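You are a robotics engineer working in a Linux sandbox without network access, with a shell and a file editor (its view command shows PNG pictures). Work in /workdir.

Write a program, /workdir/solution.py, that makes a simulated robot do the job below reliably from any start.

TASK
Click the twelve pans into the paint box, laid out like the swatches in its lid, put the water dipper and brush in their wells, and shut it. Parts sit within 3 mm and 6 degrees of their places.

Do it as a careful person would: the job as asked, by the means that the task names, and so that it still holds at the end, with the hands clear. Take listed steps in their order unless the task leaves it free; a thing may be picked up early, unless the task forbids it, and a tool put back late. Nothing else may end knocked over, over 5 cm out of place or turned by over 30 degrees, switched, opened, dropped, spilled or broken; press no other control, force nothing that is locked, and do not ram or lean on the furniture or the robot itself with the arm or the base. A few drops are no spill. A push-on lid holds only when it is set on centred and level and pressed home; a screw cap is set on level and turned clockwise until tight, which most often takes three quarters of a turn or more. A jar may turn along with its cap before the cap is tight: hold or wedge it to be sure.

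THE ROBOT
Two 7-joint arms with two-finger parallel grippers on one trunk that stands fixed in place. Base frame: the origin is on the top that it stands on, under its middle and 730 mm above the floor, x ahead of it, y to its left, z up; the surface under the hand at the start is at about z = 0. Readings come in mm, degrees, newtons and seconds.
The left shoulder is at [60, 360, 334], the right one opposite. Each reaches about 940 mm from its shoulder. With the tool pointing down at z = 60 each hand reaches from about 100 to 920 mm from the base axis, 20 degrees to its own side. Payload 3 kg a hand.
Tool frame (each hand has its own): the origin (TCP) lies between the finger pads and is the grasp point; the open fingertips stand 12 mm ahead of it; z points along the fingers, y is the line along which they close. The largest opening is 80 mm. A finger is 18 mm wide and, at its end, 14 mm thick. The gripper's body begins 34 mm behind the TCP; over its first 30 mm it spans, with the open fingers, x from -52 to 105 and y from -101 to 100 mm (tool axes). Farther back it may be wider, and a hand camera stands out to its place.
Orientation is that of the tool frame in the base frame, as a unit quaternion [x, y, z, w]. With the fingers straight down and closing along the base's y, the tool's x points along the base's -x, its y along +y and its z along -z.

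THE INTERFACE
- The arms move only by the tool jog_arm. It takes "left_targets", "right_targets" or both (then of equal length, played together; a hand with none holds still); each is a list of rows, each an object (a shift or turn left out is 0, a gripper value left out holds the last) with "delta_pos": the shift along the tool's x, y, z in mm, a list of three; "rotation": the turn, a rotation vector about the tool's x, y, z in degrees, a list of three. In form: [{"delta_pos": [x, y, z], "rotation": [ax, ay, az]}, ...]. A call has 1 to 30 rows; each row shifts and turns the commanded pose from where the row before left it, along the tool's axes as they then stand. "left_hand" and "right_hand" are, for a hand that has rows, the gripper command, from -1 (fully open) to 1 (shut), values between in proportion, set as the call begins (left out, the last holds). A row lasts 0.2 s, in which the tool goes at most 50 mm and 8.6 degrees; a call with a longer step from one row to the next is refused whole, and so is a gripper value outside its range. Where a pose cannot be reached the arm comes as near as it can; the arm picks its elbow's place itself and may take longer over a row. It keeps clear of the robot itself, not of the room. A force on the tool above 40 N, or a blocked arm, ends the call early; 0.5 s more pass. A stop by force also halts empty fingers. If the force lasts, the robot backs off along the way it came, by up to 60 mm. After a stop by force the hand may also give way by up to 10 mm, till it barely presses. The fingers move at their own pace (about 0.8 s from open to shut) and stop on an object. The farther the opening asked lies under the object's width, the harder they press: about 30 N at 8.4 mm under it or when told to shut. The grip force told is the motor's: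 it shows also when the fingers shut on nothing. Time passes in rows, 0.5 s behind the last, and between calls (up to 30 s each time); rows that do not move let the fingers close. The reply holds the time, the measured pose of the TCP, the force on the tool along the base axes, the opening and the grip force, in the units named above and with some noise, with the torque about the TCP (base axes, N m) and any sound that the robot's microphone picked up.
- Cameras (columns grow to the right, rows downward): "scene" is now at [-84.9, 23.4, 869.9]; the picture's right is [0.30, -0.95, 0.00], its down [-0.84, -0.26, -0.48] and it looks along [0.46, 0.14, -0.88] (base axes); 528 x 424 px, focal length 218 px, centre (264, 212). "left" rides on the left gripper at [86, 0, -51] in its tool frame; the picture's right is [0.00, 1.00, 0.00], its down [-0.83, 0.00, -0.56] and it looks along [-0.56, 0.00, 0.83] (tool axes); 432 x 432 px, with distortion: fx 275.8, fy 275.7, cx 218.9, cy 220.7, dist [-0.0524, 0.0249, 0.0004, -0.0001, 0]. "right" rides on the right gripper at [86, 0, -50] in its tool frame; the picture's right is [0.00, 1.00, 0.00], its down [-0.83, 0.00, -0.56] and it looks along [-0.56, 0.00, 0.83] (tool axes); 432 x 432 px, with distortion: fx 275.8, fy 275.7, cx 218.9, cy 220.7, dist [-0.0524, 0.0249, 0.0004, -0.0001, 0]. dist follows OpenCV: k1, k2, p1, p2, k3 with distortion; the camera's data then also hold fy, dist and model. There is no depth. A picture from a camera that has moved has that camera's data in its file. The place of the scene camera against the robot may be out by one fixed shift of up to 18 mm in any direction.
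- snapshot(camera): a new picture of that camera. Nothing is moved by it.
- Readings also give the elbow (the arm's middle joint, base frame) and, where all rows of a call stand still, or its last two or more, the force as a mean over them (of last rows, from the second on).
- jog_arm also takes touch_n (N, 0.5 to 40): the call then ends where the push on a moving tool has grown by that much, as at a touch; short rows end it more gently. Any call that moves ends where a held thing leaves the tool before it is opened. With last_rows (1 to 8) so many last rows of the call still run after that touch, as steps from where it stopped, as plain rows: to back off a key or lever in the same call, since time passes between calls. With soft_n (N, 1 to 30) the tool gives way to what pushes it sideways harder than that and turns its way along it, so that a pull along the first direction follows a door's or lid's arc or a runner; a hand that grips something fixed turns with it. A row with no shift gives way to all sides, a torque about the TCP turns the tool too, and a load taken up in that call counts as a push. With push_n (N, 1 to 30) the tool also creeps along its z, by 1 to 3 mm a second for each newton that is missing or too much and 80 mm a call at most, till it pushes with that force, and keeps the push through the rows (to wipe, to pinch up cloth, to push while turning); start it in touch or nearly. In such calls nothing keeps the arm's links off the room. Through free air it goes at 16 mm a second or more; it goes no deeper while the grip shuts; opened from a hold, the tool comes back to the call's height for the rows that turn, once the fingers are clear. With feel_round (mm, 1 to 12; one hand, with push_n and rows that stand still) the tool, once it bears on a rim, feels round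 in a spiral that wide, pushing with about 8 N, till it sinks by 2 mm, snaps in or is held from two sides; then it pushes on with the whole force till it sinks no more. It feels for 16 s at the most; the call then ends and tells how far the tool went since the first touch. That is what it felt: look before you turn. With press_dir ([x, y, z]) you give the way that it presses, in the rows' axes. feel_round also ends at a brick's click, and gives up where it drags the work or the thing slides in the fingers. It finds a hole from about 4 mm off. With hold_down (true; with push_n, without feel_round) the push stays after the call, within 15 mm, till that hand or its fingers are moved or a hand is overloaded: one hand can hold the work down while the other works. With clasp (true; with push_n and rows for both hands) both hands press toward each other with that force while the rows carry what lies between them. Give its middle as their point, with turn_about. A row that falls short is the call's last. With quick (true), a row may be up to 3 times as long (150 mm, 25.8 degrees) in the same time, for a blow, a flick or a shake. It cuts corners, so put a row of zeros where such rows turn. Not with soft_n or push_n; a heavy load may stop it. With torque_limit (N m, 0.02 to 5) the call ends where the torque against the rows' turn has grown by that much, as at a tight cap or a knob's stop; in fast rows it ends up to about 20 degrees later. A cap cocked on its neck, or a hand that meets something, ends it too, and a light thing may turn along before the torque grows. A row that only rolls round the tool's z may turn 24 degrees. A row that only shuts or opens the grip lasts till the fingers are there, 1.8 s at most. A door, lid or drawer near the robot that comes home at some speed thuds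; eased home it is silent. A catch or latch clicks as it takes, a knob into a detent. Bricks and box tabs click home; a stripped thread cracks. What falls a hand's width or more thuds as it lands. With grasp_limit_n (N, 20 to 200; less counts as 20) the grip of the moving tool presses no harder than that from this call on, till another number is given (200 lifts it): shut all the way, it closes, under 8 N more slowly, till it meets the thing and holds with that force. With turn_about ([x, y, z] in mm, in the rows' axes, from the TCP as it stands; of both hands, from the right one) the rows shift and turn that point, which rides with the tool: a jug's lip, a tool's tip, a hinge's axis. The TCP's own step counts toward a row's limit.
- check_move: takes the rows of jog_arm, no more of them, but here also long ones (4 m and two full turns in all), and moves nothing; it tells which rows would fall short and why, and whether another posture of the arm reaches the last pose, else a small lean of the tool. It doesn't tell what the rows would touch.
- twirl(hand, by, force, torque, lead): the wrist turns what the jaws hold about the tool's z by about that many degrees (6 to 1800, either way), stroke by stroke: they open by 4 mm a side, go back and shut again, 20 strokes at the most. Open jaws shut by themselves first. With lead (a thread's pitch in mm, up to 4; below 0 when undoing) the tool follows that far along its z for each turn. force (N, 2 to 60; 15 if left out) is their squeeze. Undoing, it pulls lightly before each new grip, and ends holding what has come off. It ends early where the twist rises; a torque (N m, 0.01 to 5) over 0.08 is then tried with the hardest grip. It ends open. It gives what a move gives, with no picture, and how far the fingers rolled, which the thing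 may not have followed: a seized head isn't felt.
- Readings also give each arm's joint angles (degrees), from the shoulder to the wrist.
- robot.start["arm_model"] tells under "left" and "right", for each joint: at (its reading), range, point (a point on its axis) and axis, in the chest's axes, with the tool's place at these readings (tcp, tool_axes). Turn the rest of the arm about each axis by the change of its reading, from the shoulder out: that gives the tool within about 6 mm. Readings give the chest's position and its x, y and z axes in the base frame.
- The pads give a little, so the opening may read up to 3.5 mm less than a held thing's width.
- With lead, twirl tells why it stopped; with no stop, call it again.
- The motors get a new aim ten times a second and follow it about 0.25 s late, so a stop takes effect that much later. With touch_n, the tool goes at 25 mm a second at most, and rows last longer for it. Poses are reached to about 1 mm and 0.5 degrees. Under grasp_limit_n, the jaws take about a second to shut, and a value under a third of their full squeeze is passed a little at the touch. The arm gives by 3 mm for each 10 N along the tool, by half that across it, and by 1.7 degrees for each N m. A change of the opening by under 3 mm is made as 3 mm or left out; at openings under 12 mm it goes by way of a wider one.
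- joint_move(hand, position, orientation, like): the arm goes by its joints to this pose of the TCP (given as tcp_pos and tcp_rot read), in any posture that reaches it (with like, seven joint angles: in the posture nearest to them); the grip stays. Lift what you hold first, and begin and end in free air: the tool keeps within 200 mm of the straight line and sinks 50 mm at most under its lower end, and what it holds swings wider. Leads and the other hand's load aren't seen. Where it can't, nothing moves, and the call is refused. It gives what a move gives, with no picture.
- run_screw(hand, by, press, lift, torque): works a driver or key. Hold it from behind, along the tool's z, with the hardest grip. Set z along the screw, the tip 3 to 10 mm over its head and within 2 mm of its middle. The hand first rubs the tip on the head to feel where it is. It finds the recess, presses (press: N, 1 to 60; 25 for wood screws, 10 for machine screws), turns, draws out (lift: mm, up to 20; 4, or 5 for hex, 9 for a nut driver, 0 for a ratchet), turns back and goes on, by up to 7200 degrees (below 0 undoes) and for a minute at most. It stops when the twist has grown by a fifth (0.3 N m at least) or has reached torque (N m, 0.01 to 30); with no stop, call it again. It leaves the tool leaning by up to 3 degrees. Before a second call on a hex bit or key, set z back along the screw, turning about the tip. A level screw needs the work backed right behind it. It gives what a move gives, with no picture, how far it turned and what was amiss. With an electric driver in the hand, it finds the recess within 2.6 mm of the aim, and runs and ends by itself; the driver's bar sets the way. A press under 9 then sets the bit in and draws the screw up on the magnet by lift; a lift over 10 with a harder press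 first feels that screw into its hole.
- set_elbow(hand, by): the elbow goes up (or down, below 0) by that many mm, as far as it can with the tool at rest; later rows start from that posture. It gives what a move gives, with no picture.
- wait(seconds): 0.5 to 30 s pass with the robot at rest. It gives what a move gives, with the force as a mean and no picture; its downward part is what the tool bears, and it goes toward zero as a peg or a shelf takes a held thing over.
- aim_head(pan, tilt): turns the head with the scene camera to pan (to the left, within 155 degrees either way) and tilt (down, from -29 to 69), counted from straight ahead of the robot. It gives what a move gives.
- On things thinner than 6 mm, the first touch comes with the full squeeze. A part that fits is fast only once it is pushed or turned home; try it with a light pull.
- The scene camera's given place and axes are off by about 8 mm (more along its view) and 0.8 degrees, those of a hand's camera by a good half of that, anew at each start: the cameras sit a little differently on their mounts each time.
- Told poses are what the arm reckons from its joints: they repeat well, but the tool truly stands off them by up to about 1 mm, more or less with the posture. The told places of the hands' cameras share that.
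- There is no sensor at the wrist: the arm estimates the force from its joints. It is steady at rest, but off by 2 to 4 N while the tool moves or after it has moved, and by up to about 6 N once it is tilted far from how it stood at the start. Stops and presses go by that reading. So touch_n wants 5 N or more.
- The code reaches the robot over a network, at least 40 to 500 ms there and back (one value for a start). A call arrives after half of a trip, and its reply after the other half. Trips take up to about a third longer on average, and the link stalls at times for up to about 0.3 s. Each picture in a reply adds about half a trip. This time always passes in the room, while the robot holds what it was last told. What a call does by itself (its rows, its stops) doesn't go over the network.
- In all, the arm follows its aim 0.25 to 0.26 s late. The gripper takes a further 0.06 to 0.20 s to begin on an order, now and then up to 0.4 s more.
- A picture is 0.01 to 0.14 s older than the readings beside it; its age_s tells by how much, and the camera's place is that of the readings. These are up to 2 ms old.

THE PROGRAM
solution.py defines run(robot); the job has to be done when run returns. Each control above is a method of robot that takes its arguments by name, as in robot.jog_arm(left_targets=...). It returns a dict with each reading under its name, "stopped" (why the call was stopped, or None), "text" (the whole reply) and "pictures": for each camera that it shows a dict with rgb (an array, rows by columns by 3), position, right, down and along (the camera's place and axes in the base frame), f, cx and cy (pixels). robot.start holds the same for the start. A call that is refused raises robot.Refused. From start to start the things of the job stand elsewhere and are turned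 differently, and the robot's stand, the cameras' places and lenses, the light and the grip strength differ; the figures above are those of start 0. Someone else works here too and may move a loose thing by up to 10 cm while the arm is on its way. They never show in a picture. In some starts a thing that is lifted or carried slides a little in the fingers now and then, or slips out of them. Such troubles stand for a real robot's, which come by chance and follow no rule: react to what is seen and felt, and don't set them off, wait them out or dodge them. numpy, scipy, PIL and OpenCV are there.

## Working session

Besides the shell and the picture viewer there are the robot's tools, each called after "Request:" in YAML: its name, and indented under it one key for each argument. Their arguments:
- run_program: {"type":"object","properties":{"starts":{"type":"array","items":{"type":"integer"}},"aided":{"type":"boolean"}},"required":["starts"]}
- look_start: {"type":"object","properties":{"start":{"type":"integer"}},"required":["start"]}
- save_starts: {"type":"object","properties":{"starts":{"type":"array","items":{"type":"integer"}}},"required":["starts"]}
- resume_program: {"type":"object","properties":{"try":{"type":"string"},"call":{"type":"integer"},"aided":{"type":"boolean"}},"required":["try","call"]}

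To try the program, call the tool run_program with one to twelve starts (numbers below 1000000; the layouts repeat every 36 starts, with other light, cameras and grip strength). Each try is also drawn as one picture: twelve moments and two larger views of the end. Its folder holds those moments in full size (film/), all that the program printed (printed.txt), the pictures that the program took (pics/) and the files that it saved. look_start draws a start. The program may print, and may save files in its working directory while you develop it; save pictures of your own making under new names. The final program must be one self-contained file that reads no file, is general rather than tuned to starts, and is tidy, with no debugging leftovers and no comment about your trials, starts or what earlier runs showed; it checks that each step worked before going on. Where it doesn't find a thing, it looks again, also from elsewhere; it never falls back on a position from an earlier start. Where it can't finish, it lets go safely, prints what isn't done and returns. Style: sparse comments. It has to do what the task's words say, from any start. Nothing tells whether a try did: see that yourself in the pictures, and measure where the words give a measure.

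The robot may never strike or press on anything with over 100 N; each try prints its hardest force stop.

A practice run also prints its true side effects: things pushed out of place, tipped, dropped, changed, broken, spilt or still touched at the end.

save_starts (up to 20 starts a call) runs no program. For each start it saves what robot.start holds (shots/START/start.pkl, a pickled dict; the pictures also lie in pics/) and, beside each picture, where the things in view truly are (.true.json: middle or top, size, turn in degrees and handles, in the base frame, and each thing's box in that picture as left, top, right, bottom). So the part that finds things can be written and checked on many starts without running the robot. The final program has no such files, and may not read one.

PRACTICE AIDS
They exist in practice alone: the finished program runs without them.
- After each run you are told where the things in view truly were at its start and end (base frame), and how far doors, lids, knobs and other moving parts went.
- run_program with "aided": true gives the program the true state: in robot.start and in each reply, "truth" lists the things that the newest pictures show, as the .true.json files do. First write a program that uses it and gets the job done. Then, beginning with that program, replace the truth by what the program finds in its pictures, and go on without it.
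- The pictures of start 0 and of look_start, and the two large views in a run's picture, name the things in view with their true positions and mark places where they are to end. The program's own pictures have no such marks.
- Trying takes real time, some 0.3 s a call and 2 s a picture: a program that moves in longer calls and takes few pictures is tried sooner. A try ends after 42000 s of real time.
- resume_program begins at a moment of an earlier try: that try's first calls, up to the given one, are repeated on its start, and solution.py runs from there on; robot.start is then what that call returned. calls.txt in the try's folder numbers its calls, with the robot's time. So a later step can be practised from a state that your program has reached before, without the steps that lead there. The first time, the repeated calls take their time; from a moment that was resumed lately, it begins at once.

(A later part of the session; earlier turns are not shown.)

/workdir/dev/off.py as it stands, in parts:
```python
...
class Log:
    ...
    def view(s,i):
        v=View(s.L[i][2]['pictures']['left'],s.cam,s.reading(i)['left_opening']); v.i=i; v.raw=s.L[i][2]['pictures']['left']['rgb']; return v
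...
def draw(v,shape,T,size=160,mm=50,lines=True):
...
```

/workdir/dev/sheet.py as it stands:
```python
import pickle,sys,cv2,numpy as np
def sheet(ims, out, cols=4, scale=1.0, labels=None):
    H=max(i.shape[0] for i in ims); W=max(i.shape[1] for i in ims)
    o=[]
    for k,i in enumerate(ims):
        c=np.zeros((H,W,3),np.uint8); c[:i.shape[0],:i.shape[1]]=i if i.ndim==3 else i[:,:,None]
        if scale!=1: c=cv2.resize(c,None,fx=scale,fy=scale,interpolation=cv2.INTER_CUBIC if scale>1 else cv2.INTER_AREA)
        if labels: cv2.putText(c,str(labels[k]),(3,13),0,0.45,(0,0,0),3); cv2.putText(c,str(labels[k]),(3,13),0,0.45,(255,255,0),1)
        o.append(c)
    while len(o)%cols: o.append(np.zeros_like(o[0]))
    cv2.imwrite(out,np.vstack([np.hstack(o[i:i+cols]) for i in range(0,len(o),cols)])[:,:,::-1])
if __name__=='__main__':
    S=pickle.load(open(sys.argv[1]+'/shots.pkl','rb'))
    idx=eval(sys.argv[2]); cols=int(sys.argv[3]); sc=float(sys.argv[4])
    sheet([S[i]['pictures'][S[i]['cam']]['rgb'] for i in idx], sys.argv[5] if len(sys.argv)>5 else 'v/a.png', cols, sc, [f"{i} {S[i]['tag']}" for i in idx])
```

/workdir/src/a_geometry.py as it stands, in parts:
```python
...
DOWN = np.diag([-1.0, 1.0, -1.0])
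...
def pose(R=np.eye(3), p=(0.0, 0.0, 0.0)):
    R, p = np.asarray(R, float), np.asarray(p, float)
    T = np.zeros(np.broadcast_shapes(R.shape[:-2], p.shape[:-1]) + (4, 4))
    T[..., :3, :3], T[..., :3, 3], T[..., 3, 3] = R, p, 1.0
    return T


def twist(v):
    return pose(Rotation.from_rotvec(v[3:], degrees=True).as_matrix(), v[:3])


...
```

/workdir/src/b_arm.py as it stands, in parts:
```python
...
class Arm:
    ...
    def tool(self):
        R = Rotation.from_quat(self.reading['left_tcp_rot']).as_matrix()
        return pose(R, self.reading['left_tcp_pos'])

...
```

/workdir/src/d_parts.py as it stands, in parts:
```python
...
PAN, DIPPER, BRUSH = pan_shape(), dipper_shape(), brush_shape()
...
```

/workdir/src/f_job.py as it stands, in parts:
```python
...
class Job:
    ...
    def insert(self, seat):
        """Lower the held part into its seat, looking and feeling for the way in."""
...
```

```bash
cd /workdir; ls runs/010_start1; wc runs/010_start1/notes.txt; head -130 runs/010_start1/notes.txt | cut -c1-260
```

```text
calls.txt
film
film.png
log.pkl
notes.txt
pics
printed.txt
solution.py
  598  7854 41173 runs/010_start1/notes.txt
[25] box [446.45 100.42  21.93  -0.33   0.52 179.72] 0.72
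[45] box [ 449.79  100.13   21.92   -0.1    -0.16 -179.87] corr [ 2.97  0.95  0.9   0.12 -0.03 -0.27] [0.85 0.85 0.8  0.95 0.96 0.8 ] board [450.  10.   8.   0.   0.   0.]
[49]   place brush [706.05 -64.97  14.5 ] tilt 0 ev 220 m 0.54 2 0
[49]   place pan [760.56  96.41  14.35] tilt 0 ev 268 m 0.81 3 0
[49]   place pan [659.55 225.49   6.4 ] tilt 0 ev 108 m 0.87 1 0
[49]   place pan [680.48  74.28  14.51] tilt 0 ev 161 m 0.76 2 0
[49]   place pan [553.62 248.98   6.81] tilt 0 ev 271 m 0.76 3 0
[49]   place pan [114.36 235.07   6.24] tilt 0 ev 89 m 0.49 1 0
[49]   place pan [269.47  61.73  13.82] tilt 0 ev 275 m 0.80 3 0
[49]   place pan [114.89 100.78  14.43] tilt 0 ev 200 m 0.86 2 0
[49]   place pan [207.68  64.63  15.01] tilt 0 ev 182 m 0.78 2 0
[49]   place pan [403.4  241.85   6.66] tilt 0 ev 267 m 0.74 3 0
[49]   place pan [766.75 161.28  14.3 ] tilt 0 ev 277 m 0.82 3 0
[49]   place pan [574.98 183.78  11.75] tilt 21 ev 265 m 0.81 3 0
[49]   place pan [214.09 -94.34  14.5 ] tilt 180 ev 19 m 0.41 1 0
[49]   place dipper [213.92 -91.19  16.06] tilt 0 ev 60 m 0.51 1 0
[49]   place pan [63.27 57.43 10.76] tilt 25 ev 84 m 0.62 1 0
[49]   place pan [222.01 427.86  13.85] tilt 59 ev 21 m 0.31 1 0
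[52]   place pan [403.37 242.44   6.05] tilt 0 ev 371 m 0.84 1 3
[52] STOW pan 11 0.00 [403.37 242.44   6.05] 4 t 69.80
[54] grasp direct [  0.   0.  12. 180.  -0.   0.] cost 0.00 lean 0.01 [  9.6   9.7   7.3 161.5  -7.4   8.9 -56.1]
[57]   hover [ 0.03 -0.48  0.28 -0.01  0.04  0.  ] 0.93 [403.83 242.55   6.33]
[60]   gripped 28.90 30.00 [0.16 0.4  0.66]
[67]   track box [ 0.06  0.33  0.06 -0.21 -0.05 -0.06] 0.92
[67]   held [   0.3     0.    -12.97   -0.19    0.03 -179.91] still [-0.33 -0.13  0.06 -0.02  0.58 -0.16] [64.03  0.3 ] slid [-3.74 -0.04 -2.14 -0.04  3.76  0.06] [68.19  0.23]
[73]   above [ 0.1  -0.07  0.42] [-0.26 -0.   -0.09]
[74]   touch [-0.01 -0.15  1.22] [-0.3 -1.  -0.8]
[80]   top 1.44 
[80]   press [0. 0. 0.] [ 0.6 -1.5  0.2] [410.5 105.4  43.8] 
[81]   press [-1.6  1.8  7.1] [-1.   0.3  7.3] [410.8 105.2  43.6] 
[82]   press [-1.6  0.9 14.1] [-1.  -0.6 14.3] [410.9 105.4  43.5] 
[83]    call jog_arm ['heard: snap']
[83]   press [-3.7  2.5 19.3] [-3.1  1.  19.5] [410.5 105.9  42.5] heard: snap
[88]   track box [-0.22 -0.25  0.02 -0.01  0.05 -0.  ] 0.91
[88]   seated 11 [ 0.03 -0.04  0.01 -0.12 -1.4   0.24] [71.09  0.72]
[93]   place pan [270.11  61.92  14.4 ] tilt 0 ev 351 m 0.73 1 3
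[93]   place pan [208.01  64.97  14.  ] tilt 0 ev 240 m 0.77 1 2
[93] STOW pan 0 0.00 [270.11  61.92  14.4 ] 4 t 116.30
[95] grasp direct [  0.   0.  12. 180.  -0.   0.] cost 0.00 lean 0.00 [ 50.4   7.8   3.7 161.6  -3.3  10.4   9.6]
[98]   hover [-0.02 -0.24 -0.42 -0.02  0.03 -0.  ] 0.92 [270.31  62.06  13.98]
[101]   gripped 29.30 30.00 [-0.05  0.2  -0.02]
[108]   track box [-0.23 -0.01 -0.1   0.19  0.01 -0.  ] 0.84
[108]   held [   0.06    0.    -11.92   -0.29   -0.12 -179.72] still [-0.41 -0.04  0.08  0.03  0.34  0.19] [33.53  0.35] slid [ 5.48  0.1  -8.86 -0.01  5.5   0.41] [50.29  0.35]
[114]   above [-0.28  0.24 -0.23] [ 0.1   0.01 -0.17]
[115]   touch [-0.09 -0.17 -1.43] [ 0.7 -0.3 -0.8]
[122]   top 6.63 
[126]   track box [ 0.15 -0.2   0.04  0.02 -0.01 -0.03] 0.84
[126]   seated 0 [-0.32 -0.29  0.51  0.39  0.02 -0.36] [28.82  0.04]
[126]   seated 0 [-0.32 -0.29  0.51  0.39  0.02 -0.36] [28.82  0.04]
[131]   place pan [553.96 248.96   6.37] tilt 0 ev 366 m 0.81 1 3
[131]   place pan [575.22 183.88  11.55] tilt 21 ev 369 m 0.85 1 3
[131] STOW pan 7 0.00 [575.22 183.88  11.55] 4 t 154.40
[133] grasp FETCH [  1.14   2.33   9.12 167.66   1.16 -10.99] cost 36.40 lean 8.70 [ 10.9  25.9   7.1 132.3  11.8  16.2  21.1]
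[136]   hover [-0.12 -0.26  0.11 -0.03  0.06  0.02] 0.78 [575.27 184.18  11.55]
[139]   gripped 30.40 32.54 [ 0.1   0.06 -0.16]
[144] set down [120.   -95.    17.71] lean -9.00 tilt 11.90
[151]   place pan [114.57 100.78  13.88] tilt 0 ev 280 m 0.77 1 2
[151]   place pan [120.37 -95.66  14.54] tilt 0 ev 108 m 0.88 1 0
[155]   place pan [120.39 -95.73  15.94] tilt 0 ev 217 m 0.93 1 1
[155] STOW pan 7 0.00 [120.39 -95.73  15.94] 2 t 183.00
[159] grasp direct [  0.   0.  12. 180.  -0.   0.] cost 0.00 lean 0.00 [ 76.7  17.1   4.9 144.3  -3.8  19.   -4.5]
[162]   hover [ 0.03 -0.22 -1.3  -0.02 -0.01 -0.15] 0.92 [120.61 -95.7   14.64]
[165]   gripped 29.30 30.00 [-0.51 -0.25  0.2 ]
[172]   track box [-0.39 -0.05  0.03  0.01  0.05  0.02] 0.90
[172]   held [ -0.35   0.   -12.27  -0.37   0.35 179.92] still [-0.17 -0.02  0.01 -0.    0.23 -0.01] [32.15  0.4 ] slid [  4.83   0.3  -10.5   -0.04   2.64   0.36] [52.3   0.19]
[174]   above [ 0.21 -0.03  0.37] [-0.03 -0.14 -0.12]
[175]   touch [ 0.2  -0.24 -1.23] [-0.4  0.6 -0.5]
[182]   top 6.17 
[186]   track box [ 0.14  0.04 -0.02 -0.05  0.01  0.  ] 0.93
[186]   seated 7 [ 0.02  0.27  0.36 -0.1   0.27 -0.01] [27.53  0.04]
[186]   seated 7 [ 0.02  0.27  0.36 -0.1   0.27 -0.01] [27.53  0.04]
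[189]   place pan [554.05 249.04   6.3 ] tilt 0 ev 408 m 0.85 1 3
[189] STOW pan 5 0.00 [554.05 249.04   6.3 ] 5 t 220.50
[191] grasp direct [  0.   0.  12. 180.  -0.   0.] cost 0.00 lean 0.01 [ 12.5  23.1   0.1 135.4   0.   21.2 -17.2]
[194]   hover [-0.01 -0.12 -0.01 -0.01  0.03 -0.09] 0.93 [554.12 249.14   6.29]
[197]   gripped 29.30 30.00 [0.39 0.44 0.16]
[204]   track box [ 0.34  0.32  0.03 -0.18 -0.11  0.01] 0.87
[204]   held [  -0.4     0.    -12.31   -0.14   -0.03 -179.95] still [-0.2  -0.17  0.03  0.01  0.36  0.05] [39.4   0.13] slid [ 6.6  -0.31 -8.41  0.16  4.71  0.04] [55.92  0.25]
[208]   above [-0.1  -0.18 -0.14] [-0.18 -0.04  0.09]
[209]   touch [-0.31  0.04 -0.53] [ 0.5 -0.6 -0.6]
[216]   top 6.16 
[220]   track box [ 0.19 -0.06 -0.11  0.03  0.   -0.02] 0.91
[220]   seated 5 [ 0.75 -0.26  0.81  0.14  0.23 -0.18] [32.43  0.07]
[220]   seated 5 [ 0.75 -0.26  0.81  0.14  0.23 -0.18] [32.43  0.07]
[225]   place pan [114.55 100.97  13.72] tilt 0 ev 381 m 0.79 1 3
[225]   place pan [208.01  65.05  14.2 ] tilt 0 ev 349 m 0.81 1 3
[225] STOW pan 1 0.00 [208.01  65.05  14.2 ] 4 t 261.10
[227] grasp direct [  0.   0.  12. 180.  -0.   0.] cost 0.00 lean 0.00 [ 51.2   4.6  10.3 167.5  -6.8   7.9 -51.5]
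[230]   hover [ 0.02 -0.11  0.21 -0.02 -0.01 -0.17] 0.90 [208.12  65.01  14.42]
[233]   gripped 29.30 30.00 [-0.12 -0.22  0.32]
[240]   track box [-0.45 -0.32 -0.11  0.2   0.15 -0.02] 0.88
[240]   held [ -0.14   0.   -12.28  -0.14   0.05 179.79] still [-0.17 -0.06  0.03  0.01  0.6   0.08] [33.42  0.34] slid [  3.78   0.16 -10.83  -0.09   4.21   0.31] [61.58  0.32]
[241]   above [ 0.04 -0.1  -0.05] [ 0.2   0.22 -0.17]
[242]   touch [ 0.05 -0.01 -0.45] [-0.9 -0.6  0. ]
[249]   top 1.62 
[249]   press [0. 0. 0.] [ 0.1 -1.  -0.2] [505.   56.4  43.8] 
[250]   press [-1.6  1.   6.6] [-1.5  0.   6.4] [505.5  56.   43.7] 
[251]   press [-1.8  0.9 12.9] [-1.7 -0.1 12.7] [505.4  55.9  43.5] 
[252]   press [-4.4  2.8 20. ] [-4.3  1.8 19.8] [505.4  55.7  43.4] 
[253]    call jog_arm ['heard: snap']
[253]   press [-3.7  4.4 22.9] [-3.6  3.4 22.7] [505.1  55.8  42.6] heard: snap
[258]   track box [-0.01 -0.06  0.08  0.08  0.04  0.  ] 0.89
[258]   seated 1 [ 0.29  0.07 -0.41 -0.06 -0.34  0.26] [82.15  0.8 ]
[263]   place brush [706.07 -65.09  13.99] tilt 0 ev 75 m 0.24 1 0
[263]   place pan [680.79  74.31  14.54] tilt 0 ev 259 m 0.80 1 2
[263] STOW pan 3 0.00 [680.79  74.31  14.54] 3 t 301.70
[265] grasp direct [  0.   0.  12. 180.  -0.   0.] cost 0.00 lean 0.00 [ 22.5  43.8   2.6  94.4  -2.9  42.  -23.7]
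[268]   hover [-0.05 -0.22 -0.07 -0.01  0.03  0.01] 0.90 [680.99  74.42  14.46]
[271]   gripped 29.30 30.00 [-0.47  0.32  0.35]
[278]   track box [ 0.16  0.07  0.02 -0.06 -0.04  0.01] 0.79
[278]   held [  0.4    0.   -12.04  -0.29   0.07 179.87] still [-0.26  0.06  0.05  0.04  0.49  0.3 ] [41.81  0.42] slid [ 5.82  0.34 -9.2  -0.03  4.75  0.38] [59.02  0.28]
[282]   above [ 0.27 -0.   -0.27] [ 0.13  0.28 -0.09]
[283]   touch [-0.42  0.28 -0.87] [ 0.3 -0.6 -0.8]
[290]   top 6.25 
[294]   track box [-0.24 -0.02  0.01  0.03 -0.02 -0.03] 0.79
[294]   seated 3 [ 0.05  0.2   0.33 -0.4   0.02 -0.77] [1.67 0.06]
[294]   seated 3 [ 0.05  0.2   0.33 -0.4   0.02 -0.77] [1.67 0.06]
[306]   place pan [454.65  56.38  26.36] tilt 90 ev 96 m 0.45 3 0
[306]   place brush [442.05  46.97  23.61] tilt 1 ev 33 m 0.39 3 0
[306]   place brush [473.84  46.18  22.34] tilt 0 ev 33 m 0.30 3 0
[306]   place brush [439.23  33.38  29.08] tilt 1 ev 189 m 0.33 3 0
[306]   place brush [473.52  32.99  29.02] tilt 1 ev 163 m 0.38 3 0
[309]   place pan [461.91  55.3   37.33] tilt 0 ev 35 m 0.37 1 0
[309]   place brush [472.64  32.28  36.08] tilt 0 ev 54 m 0.23 1 0
[309] STOW pan 3 2.63 [461.91  55.3   37.33] 1 t 361.20
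[309] PRINT Trying again: the colour of a pan is in doubt.
[314]   place pan [459.62  56.52  36.65] tilt 13 ev 57 m 0.46 1 0
[323]   place brush [439.23  33.35  28.91] tilt 0 ev 191 m 0.34 3 0
[323]   place brush [472.39  35.71  35.38] tilt 1 ev 167 m 0.34 3 0
[323]   place brush [428.04  33.35  28.69] tilt 1 ev 193 m 0.39 3 0
```

View /workdir/runs/010_start1/film.png

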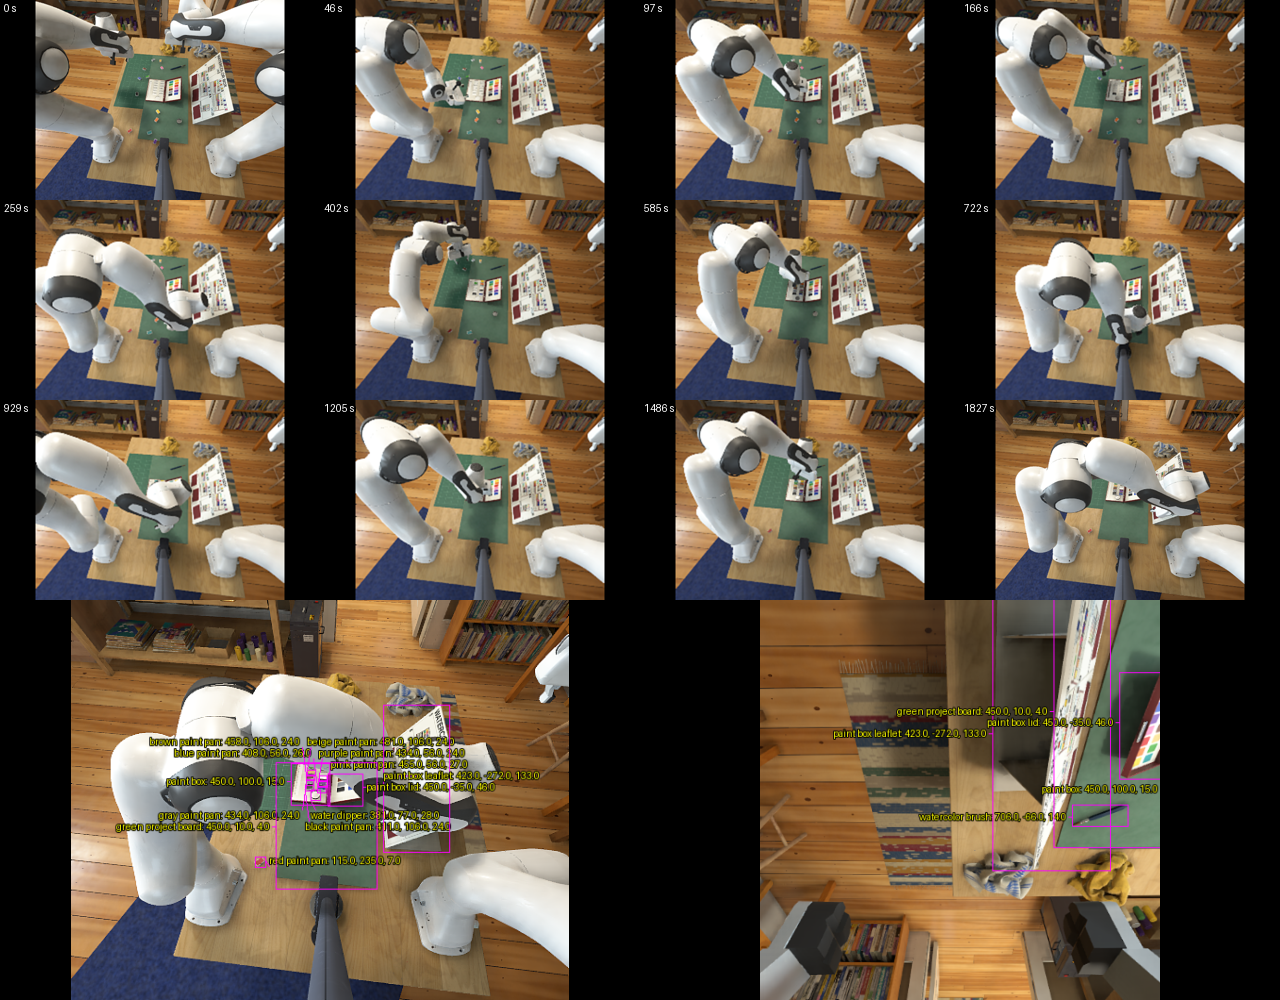

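```bash
cd /workdir && grep -v "  place \|  press " runs/010_start1/notes.txt | sed -n '75,260p' | cut -c1-230 | grep -v "track box\|hover\|above\|heard: snap\|in doubt" | head -120
cat > /tmp/t5.py <<'E'
import sys; sys.path.insert(0,'/workdir/dev')
from off import *
g=Log('010_start1',[2.97,0.95,0.9,0.12,-0.03,-0.27])
ims=[];labs=[]
for l in open('/workdir/runs/010_start1/notes.txt'):
    m=re.match(r'\[(\d+)\]   held \[(.*?)\]',l)
    if m:
        i=int(m[1]); held=pose(DOWN)@twist(np.array(m[2].split(),float)); v=g.view(i); sh=PAN if v.opening<31 else DIPPER
        ims+=[draw(v,sh,v.tool@held,300,60,False),draw(v,sh,v.tool@held,300,60)]; labs+=[i,'']
sheet(ims[:24],'v/a.png',6,1,labs[:24])
E
python3 /tmp/t5.py
```

```text
[283]   touch [-0.42  0.28 -0.87] [ 0.3 -0.6 -0.8]
[290]   top 6.25 
[294]   seated 3 [ 0.05  0.2   0.33 -0.4   0.02 -0.77] [1.67 0.06]
[294]   seated 3 [ 0.05  0.2   0.33 -0.4   0.02 -0.77] [1.67 0.06]
[309] STOW pan 3 2.63 [461.91  55.3   37.33] 1 t 361.20
[326] STOW pan 9 0.00 [659.53 225.42   6.63] 2 t 403.10
[328] grasp direct [  0.   0.  12. 180.  -0.   0.] cost 0.00 lean 0.00 [ 12.6  35.    0.1 112.5  -0.5  32.2  -4.8]
[334]   gripped 29.30 30.00 [0.1  0.12 0.27]
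[341]   held [  -0.17    0.    -12.38    0.34    0.09 -179.92] still [-0.43  0.03  0.09  0.    0.75  0.02] [44.84  0.36] slid [-3.56 -0.03 -1.87  0.11  3.91  0.28] [49.86  0.34]
[348]   touch [-0.1   0.33  1.51] [ 0. -1. -1.]
[354]   top 1.50 
[362]   seated 9 [ 0.13 -0.03 -0.02  0.15  1.01 -0.15] [57.68  0.51]
[367] STOW pan 8 0.00 [760.7   96.23  14.35] 4 t 446.40
[371] grasp direct [  0.   0.  12. 180.  -0.   0.] cost 0.00 lean 0.00 [ 18.5  55.7   3.   72.1  -3.3  52.4 -65.2]
[377]   gripped 29.30 30.00 [-0.12 -0.26  0.32]
[384]   held [  -0.22    0.    -12.25    0.4     0.11 -179.82] still [-0.49 -0.05  0.09 -0.    0.52 -0.03] [39.59  0.4 ] slid [-3.53  0.01 -1.88 -0.05  4.76 -0.12] [44.03  0.39]
[390]   touch [-0.25  0.05  1.25] [-0.1  0.2 -0.3]
[396]   top 1.51 
[404]   seated 8 [ 0.19  0.04 -0.21  0.    0.13  0.23] [77.61  0.77]
[409] STOW pan 10 0.00 [766.68 161.23  14.18] 5 t 494.60
[411] grasp direct [  0.   0.  12.   0. 180.   0.] cost 0.00 lean 0.01 [16.5 52.7 -1.  77.8  1.  49.7 56.2]
[417]   gripped 29.30 30.00 [-0.19  0.01  0.5 ]
[424]   held [  0.26   0.   -12.    -0.1   -0.01   0.31] still [ 0.22  0.04  0.03 -0.   -0.57  0.02] [51.96  0.41] slid [ -0.34  -0.04 -13.42   0.05  -9.47   0.17] [56.24  0.16]
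[427]   touch [-0.33 -0.07  1.22] [-1.6 -1.3  0.1]
[433]   top 1.49 
[441]   seated 10 [ 0.1  -0.01 -0.08  0.04  0.7   0.06] [75.96  0.71]
[446] STOW pan 6 0.00 [114.81 100.96  13.98] 5 t 534.60
[448] grasp FETCH [   3.5     0.     11.06   -0.   -150.     -0.  ] cost 33.94 lean 30.01 [ 50.4   1.7  15.6 169.4  74.6  30.9  17.3]
[454]   gripped 29.30 30.00 [-0.08  0.65 -0.04]
[456]    call joint_move ['stopped (left hand): the held thing left the tool; the commanded pose is now the measured one']
[456] PRINT Trying again: the part slipped out of the fingers.
[464] STOW pan 6 0.00 [161.55  60.31  14.15] 2 t 555.40
[468] grasp direct [  0.   0.  12. 180.  -0.   0.] cost 0.00 lean 0.00 [ 45.2   3.7  22.7 169.6 -11.3   7.3 -74.9]
[474]   gripped 29.30 30.00 [0.33 0.72 0.13]
[481]   held [  0.61   0.   -12.02  -0.08  -0.15 179.85] still [-0.18 -0.01  0.02  0.01  0.44  0.03] [39.89  0.39] slid [-3.27  0.01 -2.04  0.17  4.02  0.55] [44.01  0.39]
[485]   touch [ 0.09 -0.14  1.39] [-0.7 -1.2  1. ]
[491]   top 1.49 
[500]   seated 6 [ 0.02 -0.01 -0.11  0.11  1.07  0.35] [70.78  0.56]
[505] STOW pan 2 0.00 [114.48 235.52   5.65] 3 t 603.50
[505] PRINT Trying again: no way to take hold of a pan.
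[512] STOW pan 4 0.00 [63.96 57.28 11.62] 5 t 612.20
[512] PRINT Trying again: no way to take hold of a pan.
[517] STOW pan 4 0.00 [63.98 57.33 11.87] 6 t 619.10
[519] grasp FETCH [ -3.51   7.12   8.17 119.32 -62.89  65.25] cost 45.55 lean 37.34 [ 62.2   7.3  10.5 164.   82.1  36.5   7.9]
[525]   gripped 18.20 32.85 [ 0.45 -0.11  0.17]
[530] set down [150.    -5.    18.71] lean 45.00 tilt 14.84
[540] STOW pan 4 0.00 [146.6   -2.64  15.91] 2 t 645.10
[544] grasp FETCH [ -0.    -0.     7.    18.82 179.01   0.  ] cost 32.90 lean 0.00 [ 62.3   9.6  11.7 159.8 -10.4  11.1 -48.9]
[550]   gripped 32.30 33.29 [-0.45 -0.24  0.5 ]
[555] set down [150.   -35.    15.12] lean 3.00 tilt 2.83
[566] STOW pan 4 0.00 [149.31 -35.4   14.58] 2 t 673.60
[570] grasp FETCH [  0.     0.     7.   179.01 -18.82  -0.  ] cost 32.90 lean 0.00 [ 63.2  13.1  11.5 153.9 -12.1  13.6 -64.5]
[576]   gripped 31.90 33.29 [-0.4  -0.26  0.17]
[581] set down [150.   -65.    15.07] lean -3.00 tilt 2.87
[593] STOW pan 4 0.00 [149.29 -65.47  14.51] 2 t 703.20
[594]    call jog_arm ['left hand out of reach, approached as far as the arm can: row 3 (row 3: the arm would meet the other arm; short by 22.0 mm and 0.0 degrees)']
[597] grasp FETCH [  0.     0.     7.   179.01 -18.82  -0.  ] cost 32.90 lean 0.00 [ 64.9  16.   11.  148.8 -11.4  15.7 -64.1]
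[603]   gripped 32.30 33.29 [-0.1   0.37 -0.13]
[608] set down [150.   -65.    15.15] lean -3.00 tilt 3.06
[619] STOW pan 4 0.00 [150.09 -64.78  15.89] 2 t 732.10
[623] grasp FETCH [ -0.    -0.     7.    18.82 179.01   0.  ] cost 32.90 lean 0.00 [ 65.3  15.6  10.7 148.8 -11.2  16.2 -64.2]
[629]   gripped 32.30 33.29 [-0.19  0.29 -0.27]
[634] set down [180.   -65.    15.13] lean 3.00 tilt 2.83
[644] STOW pan 4 0.00 [179.96 -65.18  14.62] 2 t 760.40
[648] grasp direct [  0.   0.  12. 180.  -0.   0.] cost 0.00 lean 0.00 [ 62.   15.6  10.4 147.7  -9.7  17.2 -57. ]
[654]   gripped 29.30 30.00 [-0.25  0.41 -0.14]
[661]   held [  -0.05    0.    -11.87    0.06   -0.02 -179.98] still [-0.15 -0.07  0.02 -0.03  0.55 -0.18] [40.13  0.35] slid [-3.63  0.06 -2.15 -0.1   2.85 -0.16] [45.92  0.35]
[667]   touch [-0.41  0.44  1.55] [-0.3 -0.2 -0.1]
[673]   top 1.70 
[681]   seated 4 [-0.22 -0.   -0.21  0.08 -0.09  0.05] [78.1  0.7]
[684] STOW pan 3 2.01 [454.65  56.71  26.96] 1 t 806.00
[702] STOW pan 2 0.00 [114.64 235.47   5.91] 4 t 856.10
[702] PRINT Trying again: no way to take hold of a pan.
[709] STOW pan 2 0.00 [114.63 235.53   5.9 ] 5 t 868.70
[709] PRINT Trying again: no way to take hold of a pan.
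[716] STOW pan 3 2.26 [454.6   56.54  26.33] 2 t 877.20
[763] STOW pan 3 inf [449.13  57.29  39.17] 0 t 971.60
[767] grasp FETCH [ -6.76   0.     1.81 142.8   -0.   109.58] cost 36.74 lean 15.01 [ 71.4  18.8 -30.1 147.1  -7.    5.3  48.8]
[770] PRINT Trying again: the pan does not lie as it did.
[777] STOW pan 2 0.00 [114.36 235.18   5.65] 9 t 986.50
[777] PRINT Trying again: no way to take hold of a pan.
[784] STOW pan 2 0.00 [114.61 235.25   5.63] 10 t 994.00
[784] PRINT Trying again: no way to take hold of a pan.
[819] STOW pan 3 2.32 [461.89  54.71  37.66] 1 t 1037.50
[824] STOW pan 3 1.42 [453.67  57.25  32.85] 1 t 1043.20
[859] STOW pan 3 2.38 [462.1   54.73  37.61] 1 t 1085.00
[864] STOW pan 3 inf [458.82  57.82  33.24] 0 t 1090.70
[866] grasp FETCH [ -6.98  -0.27   6.38 166.3   -0.    68.88] cost 37.59 lean 11.65 [  20.4   21.3   13.5  132.5   10.3   32.5 -158. ]
[869] PRINT Trying again: the pan does not lie as it did.
[874] STOW pan 3 1.66 [455.11  56.38  26.34] 1 t 1103.30
[879] STOW pan 3 4.40 [449.24  56.45  37.17] 1 t 1109.00
[884] STOW pan 3 1.92 [448.14  56.51  36.46] 2 t 1116.50
[886] grasp FETCH [ -0.   0.   7.   0. 180.   0.] cost 32.99 lean 0.01 [ 39.3  17.8  -1.  138.6   0.4  23.5  38.5]
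[889] PRINT Trying again: the pan does not lie as it did.
[894] STOW pan 3 1.92 [454.74  56.49  26.23] 2 t 1126.10
[894] PRINT Trying again: no way to take hold of a pan.
[900] STOW pan 2 0.00 [114.74 235.33   5.81] 11 t 1133.50
[900] PRINT Trying again: no way to take hold of a pan.
[907] STOW dipper 12 0 [266.34 -60.12  16.54] 0 t 1143.20
[911] grasp direct [  0.     0.    11.   166.3   68.88   0.  ] cost 0.00 lean 0.00 [ 52.6  18.1   9.7 142.7  -8.8  19.7 -65. ]
[917]   gripped 32.70 34.00 [0.42 0.46 0.37]
[924]   held [  0.44   0.   -11.25   0.    -0.07   0.  ] still [ 0.11  0.32 -0.06  0.01  0.64  0.  ] [66.18  0.47] slid [ 3.71 -0.03 -2.6  -0.18 -0.82  0.06] [75.94  0.54]
[928]   touch [-0.15  0.24  2.38] [-0.6  0.  -0.7]
[933]   seated 12 [-0.04  0.33 -0.68 -0.05  6.43 -0.13] [79.5   0.62]
[933]   seated 12 [-0.04  0.33 -0.68 -0.05  6.43 -0.13] [79.5   0.62]
[948] STOW dipper 12 0 [379.52  77.13  26.9 ] 0 t 1189.70
[950] grasp direct [  0.     0.    11.    23.49 178.46   0.  ] cost 0.00 lean 0.01 [ 39.7  11.7   1.6 150.8  -1.   17.6  25.8]
[956]   gripped 33.40 34.00 [ 0.26  0.44 -0.19]
[962]   held [ -0.14   0.   -11.04  -0.19   0.17   0.  ] still [ 1.04  0.21  0.18  0.   -0.16  0.01] [17.48  0.25] slid [  4.95  -0.09  -2.41  -0.18 -13.78  -0.25] [66.24  0.43]
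[962] PRINT Trying again: the dipper has slid too far in the fingers.
[965] set down [240.    25.    17.03] lean 15.00 tilt 1.44
[977] STOW dipper 12 0 [241.68  27.4   18.69] 0 t 1224.70
[979] grasp direct [  0.     0.    11.   155.88  90.     0.  ] cost 0.00 lean 0.00 [ 56.7   8.5   3.9 159.4  -2.9  11.9 -36.8]
[985]   gripped 32.30 34.00 [-0.19 -0.14 -0.05]
[992]   held [ -0.69   0.   -11.    -0.09   0.13   0.  ] still [ 0.04  0.4  -0.08 -0.01  0.81  0.  ] [58.36  0.43] slid [ 4.04 -0.1  -2.89 -0.19 -0.61  0.11] [77.88  0.53]
[996]   touch [-0.27 -0.14  2.52] [-1.6  0.1  0. ]
[1001]   seated 12 [-0.09  0.41 -0.78 -0.28  6.47 -0.09] [76.85  0.61]
[1001]   seated 12 [-0.09  0.41 -0.78 -0.28  6.47 -0.09] [76.85  0.61]
[1151] STOW pan 3 2.52 [462.37  55.35  37.39] 1 t 1479.20
[1156] STOW pan 3 2.51 [458.94  57.96  33.19] 1 t 1484.70
```

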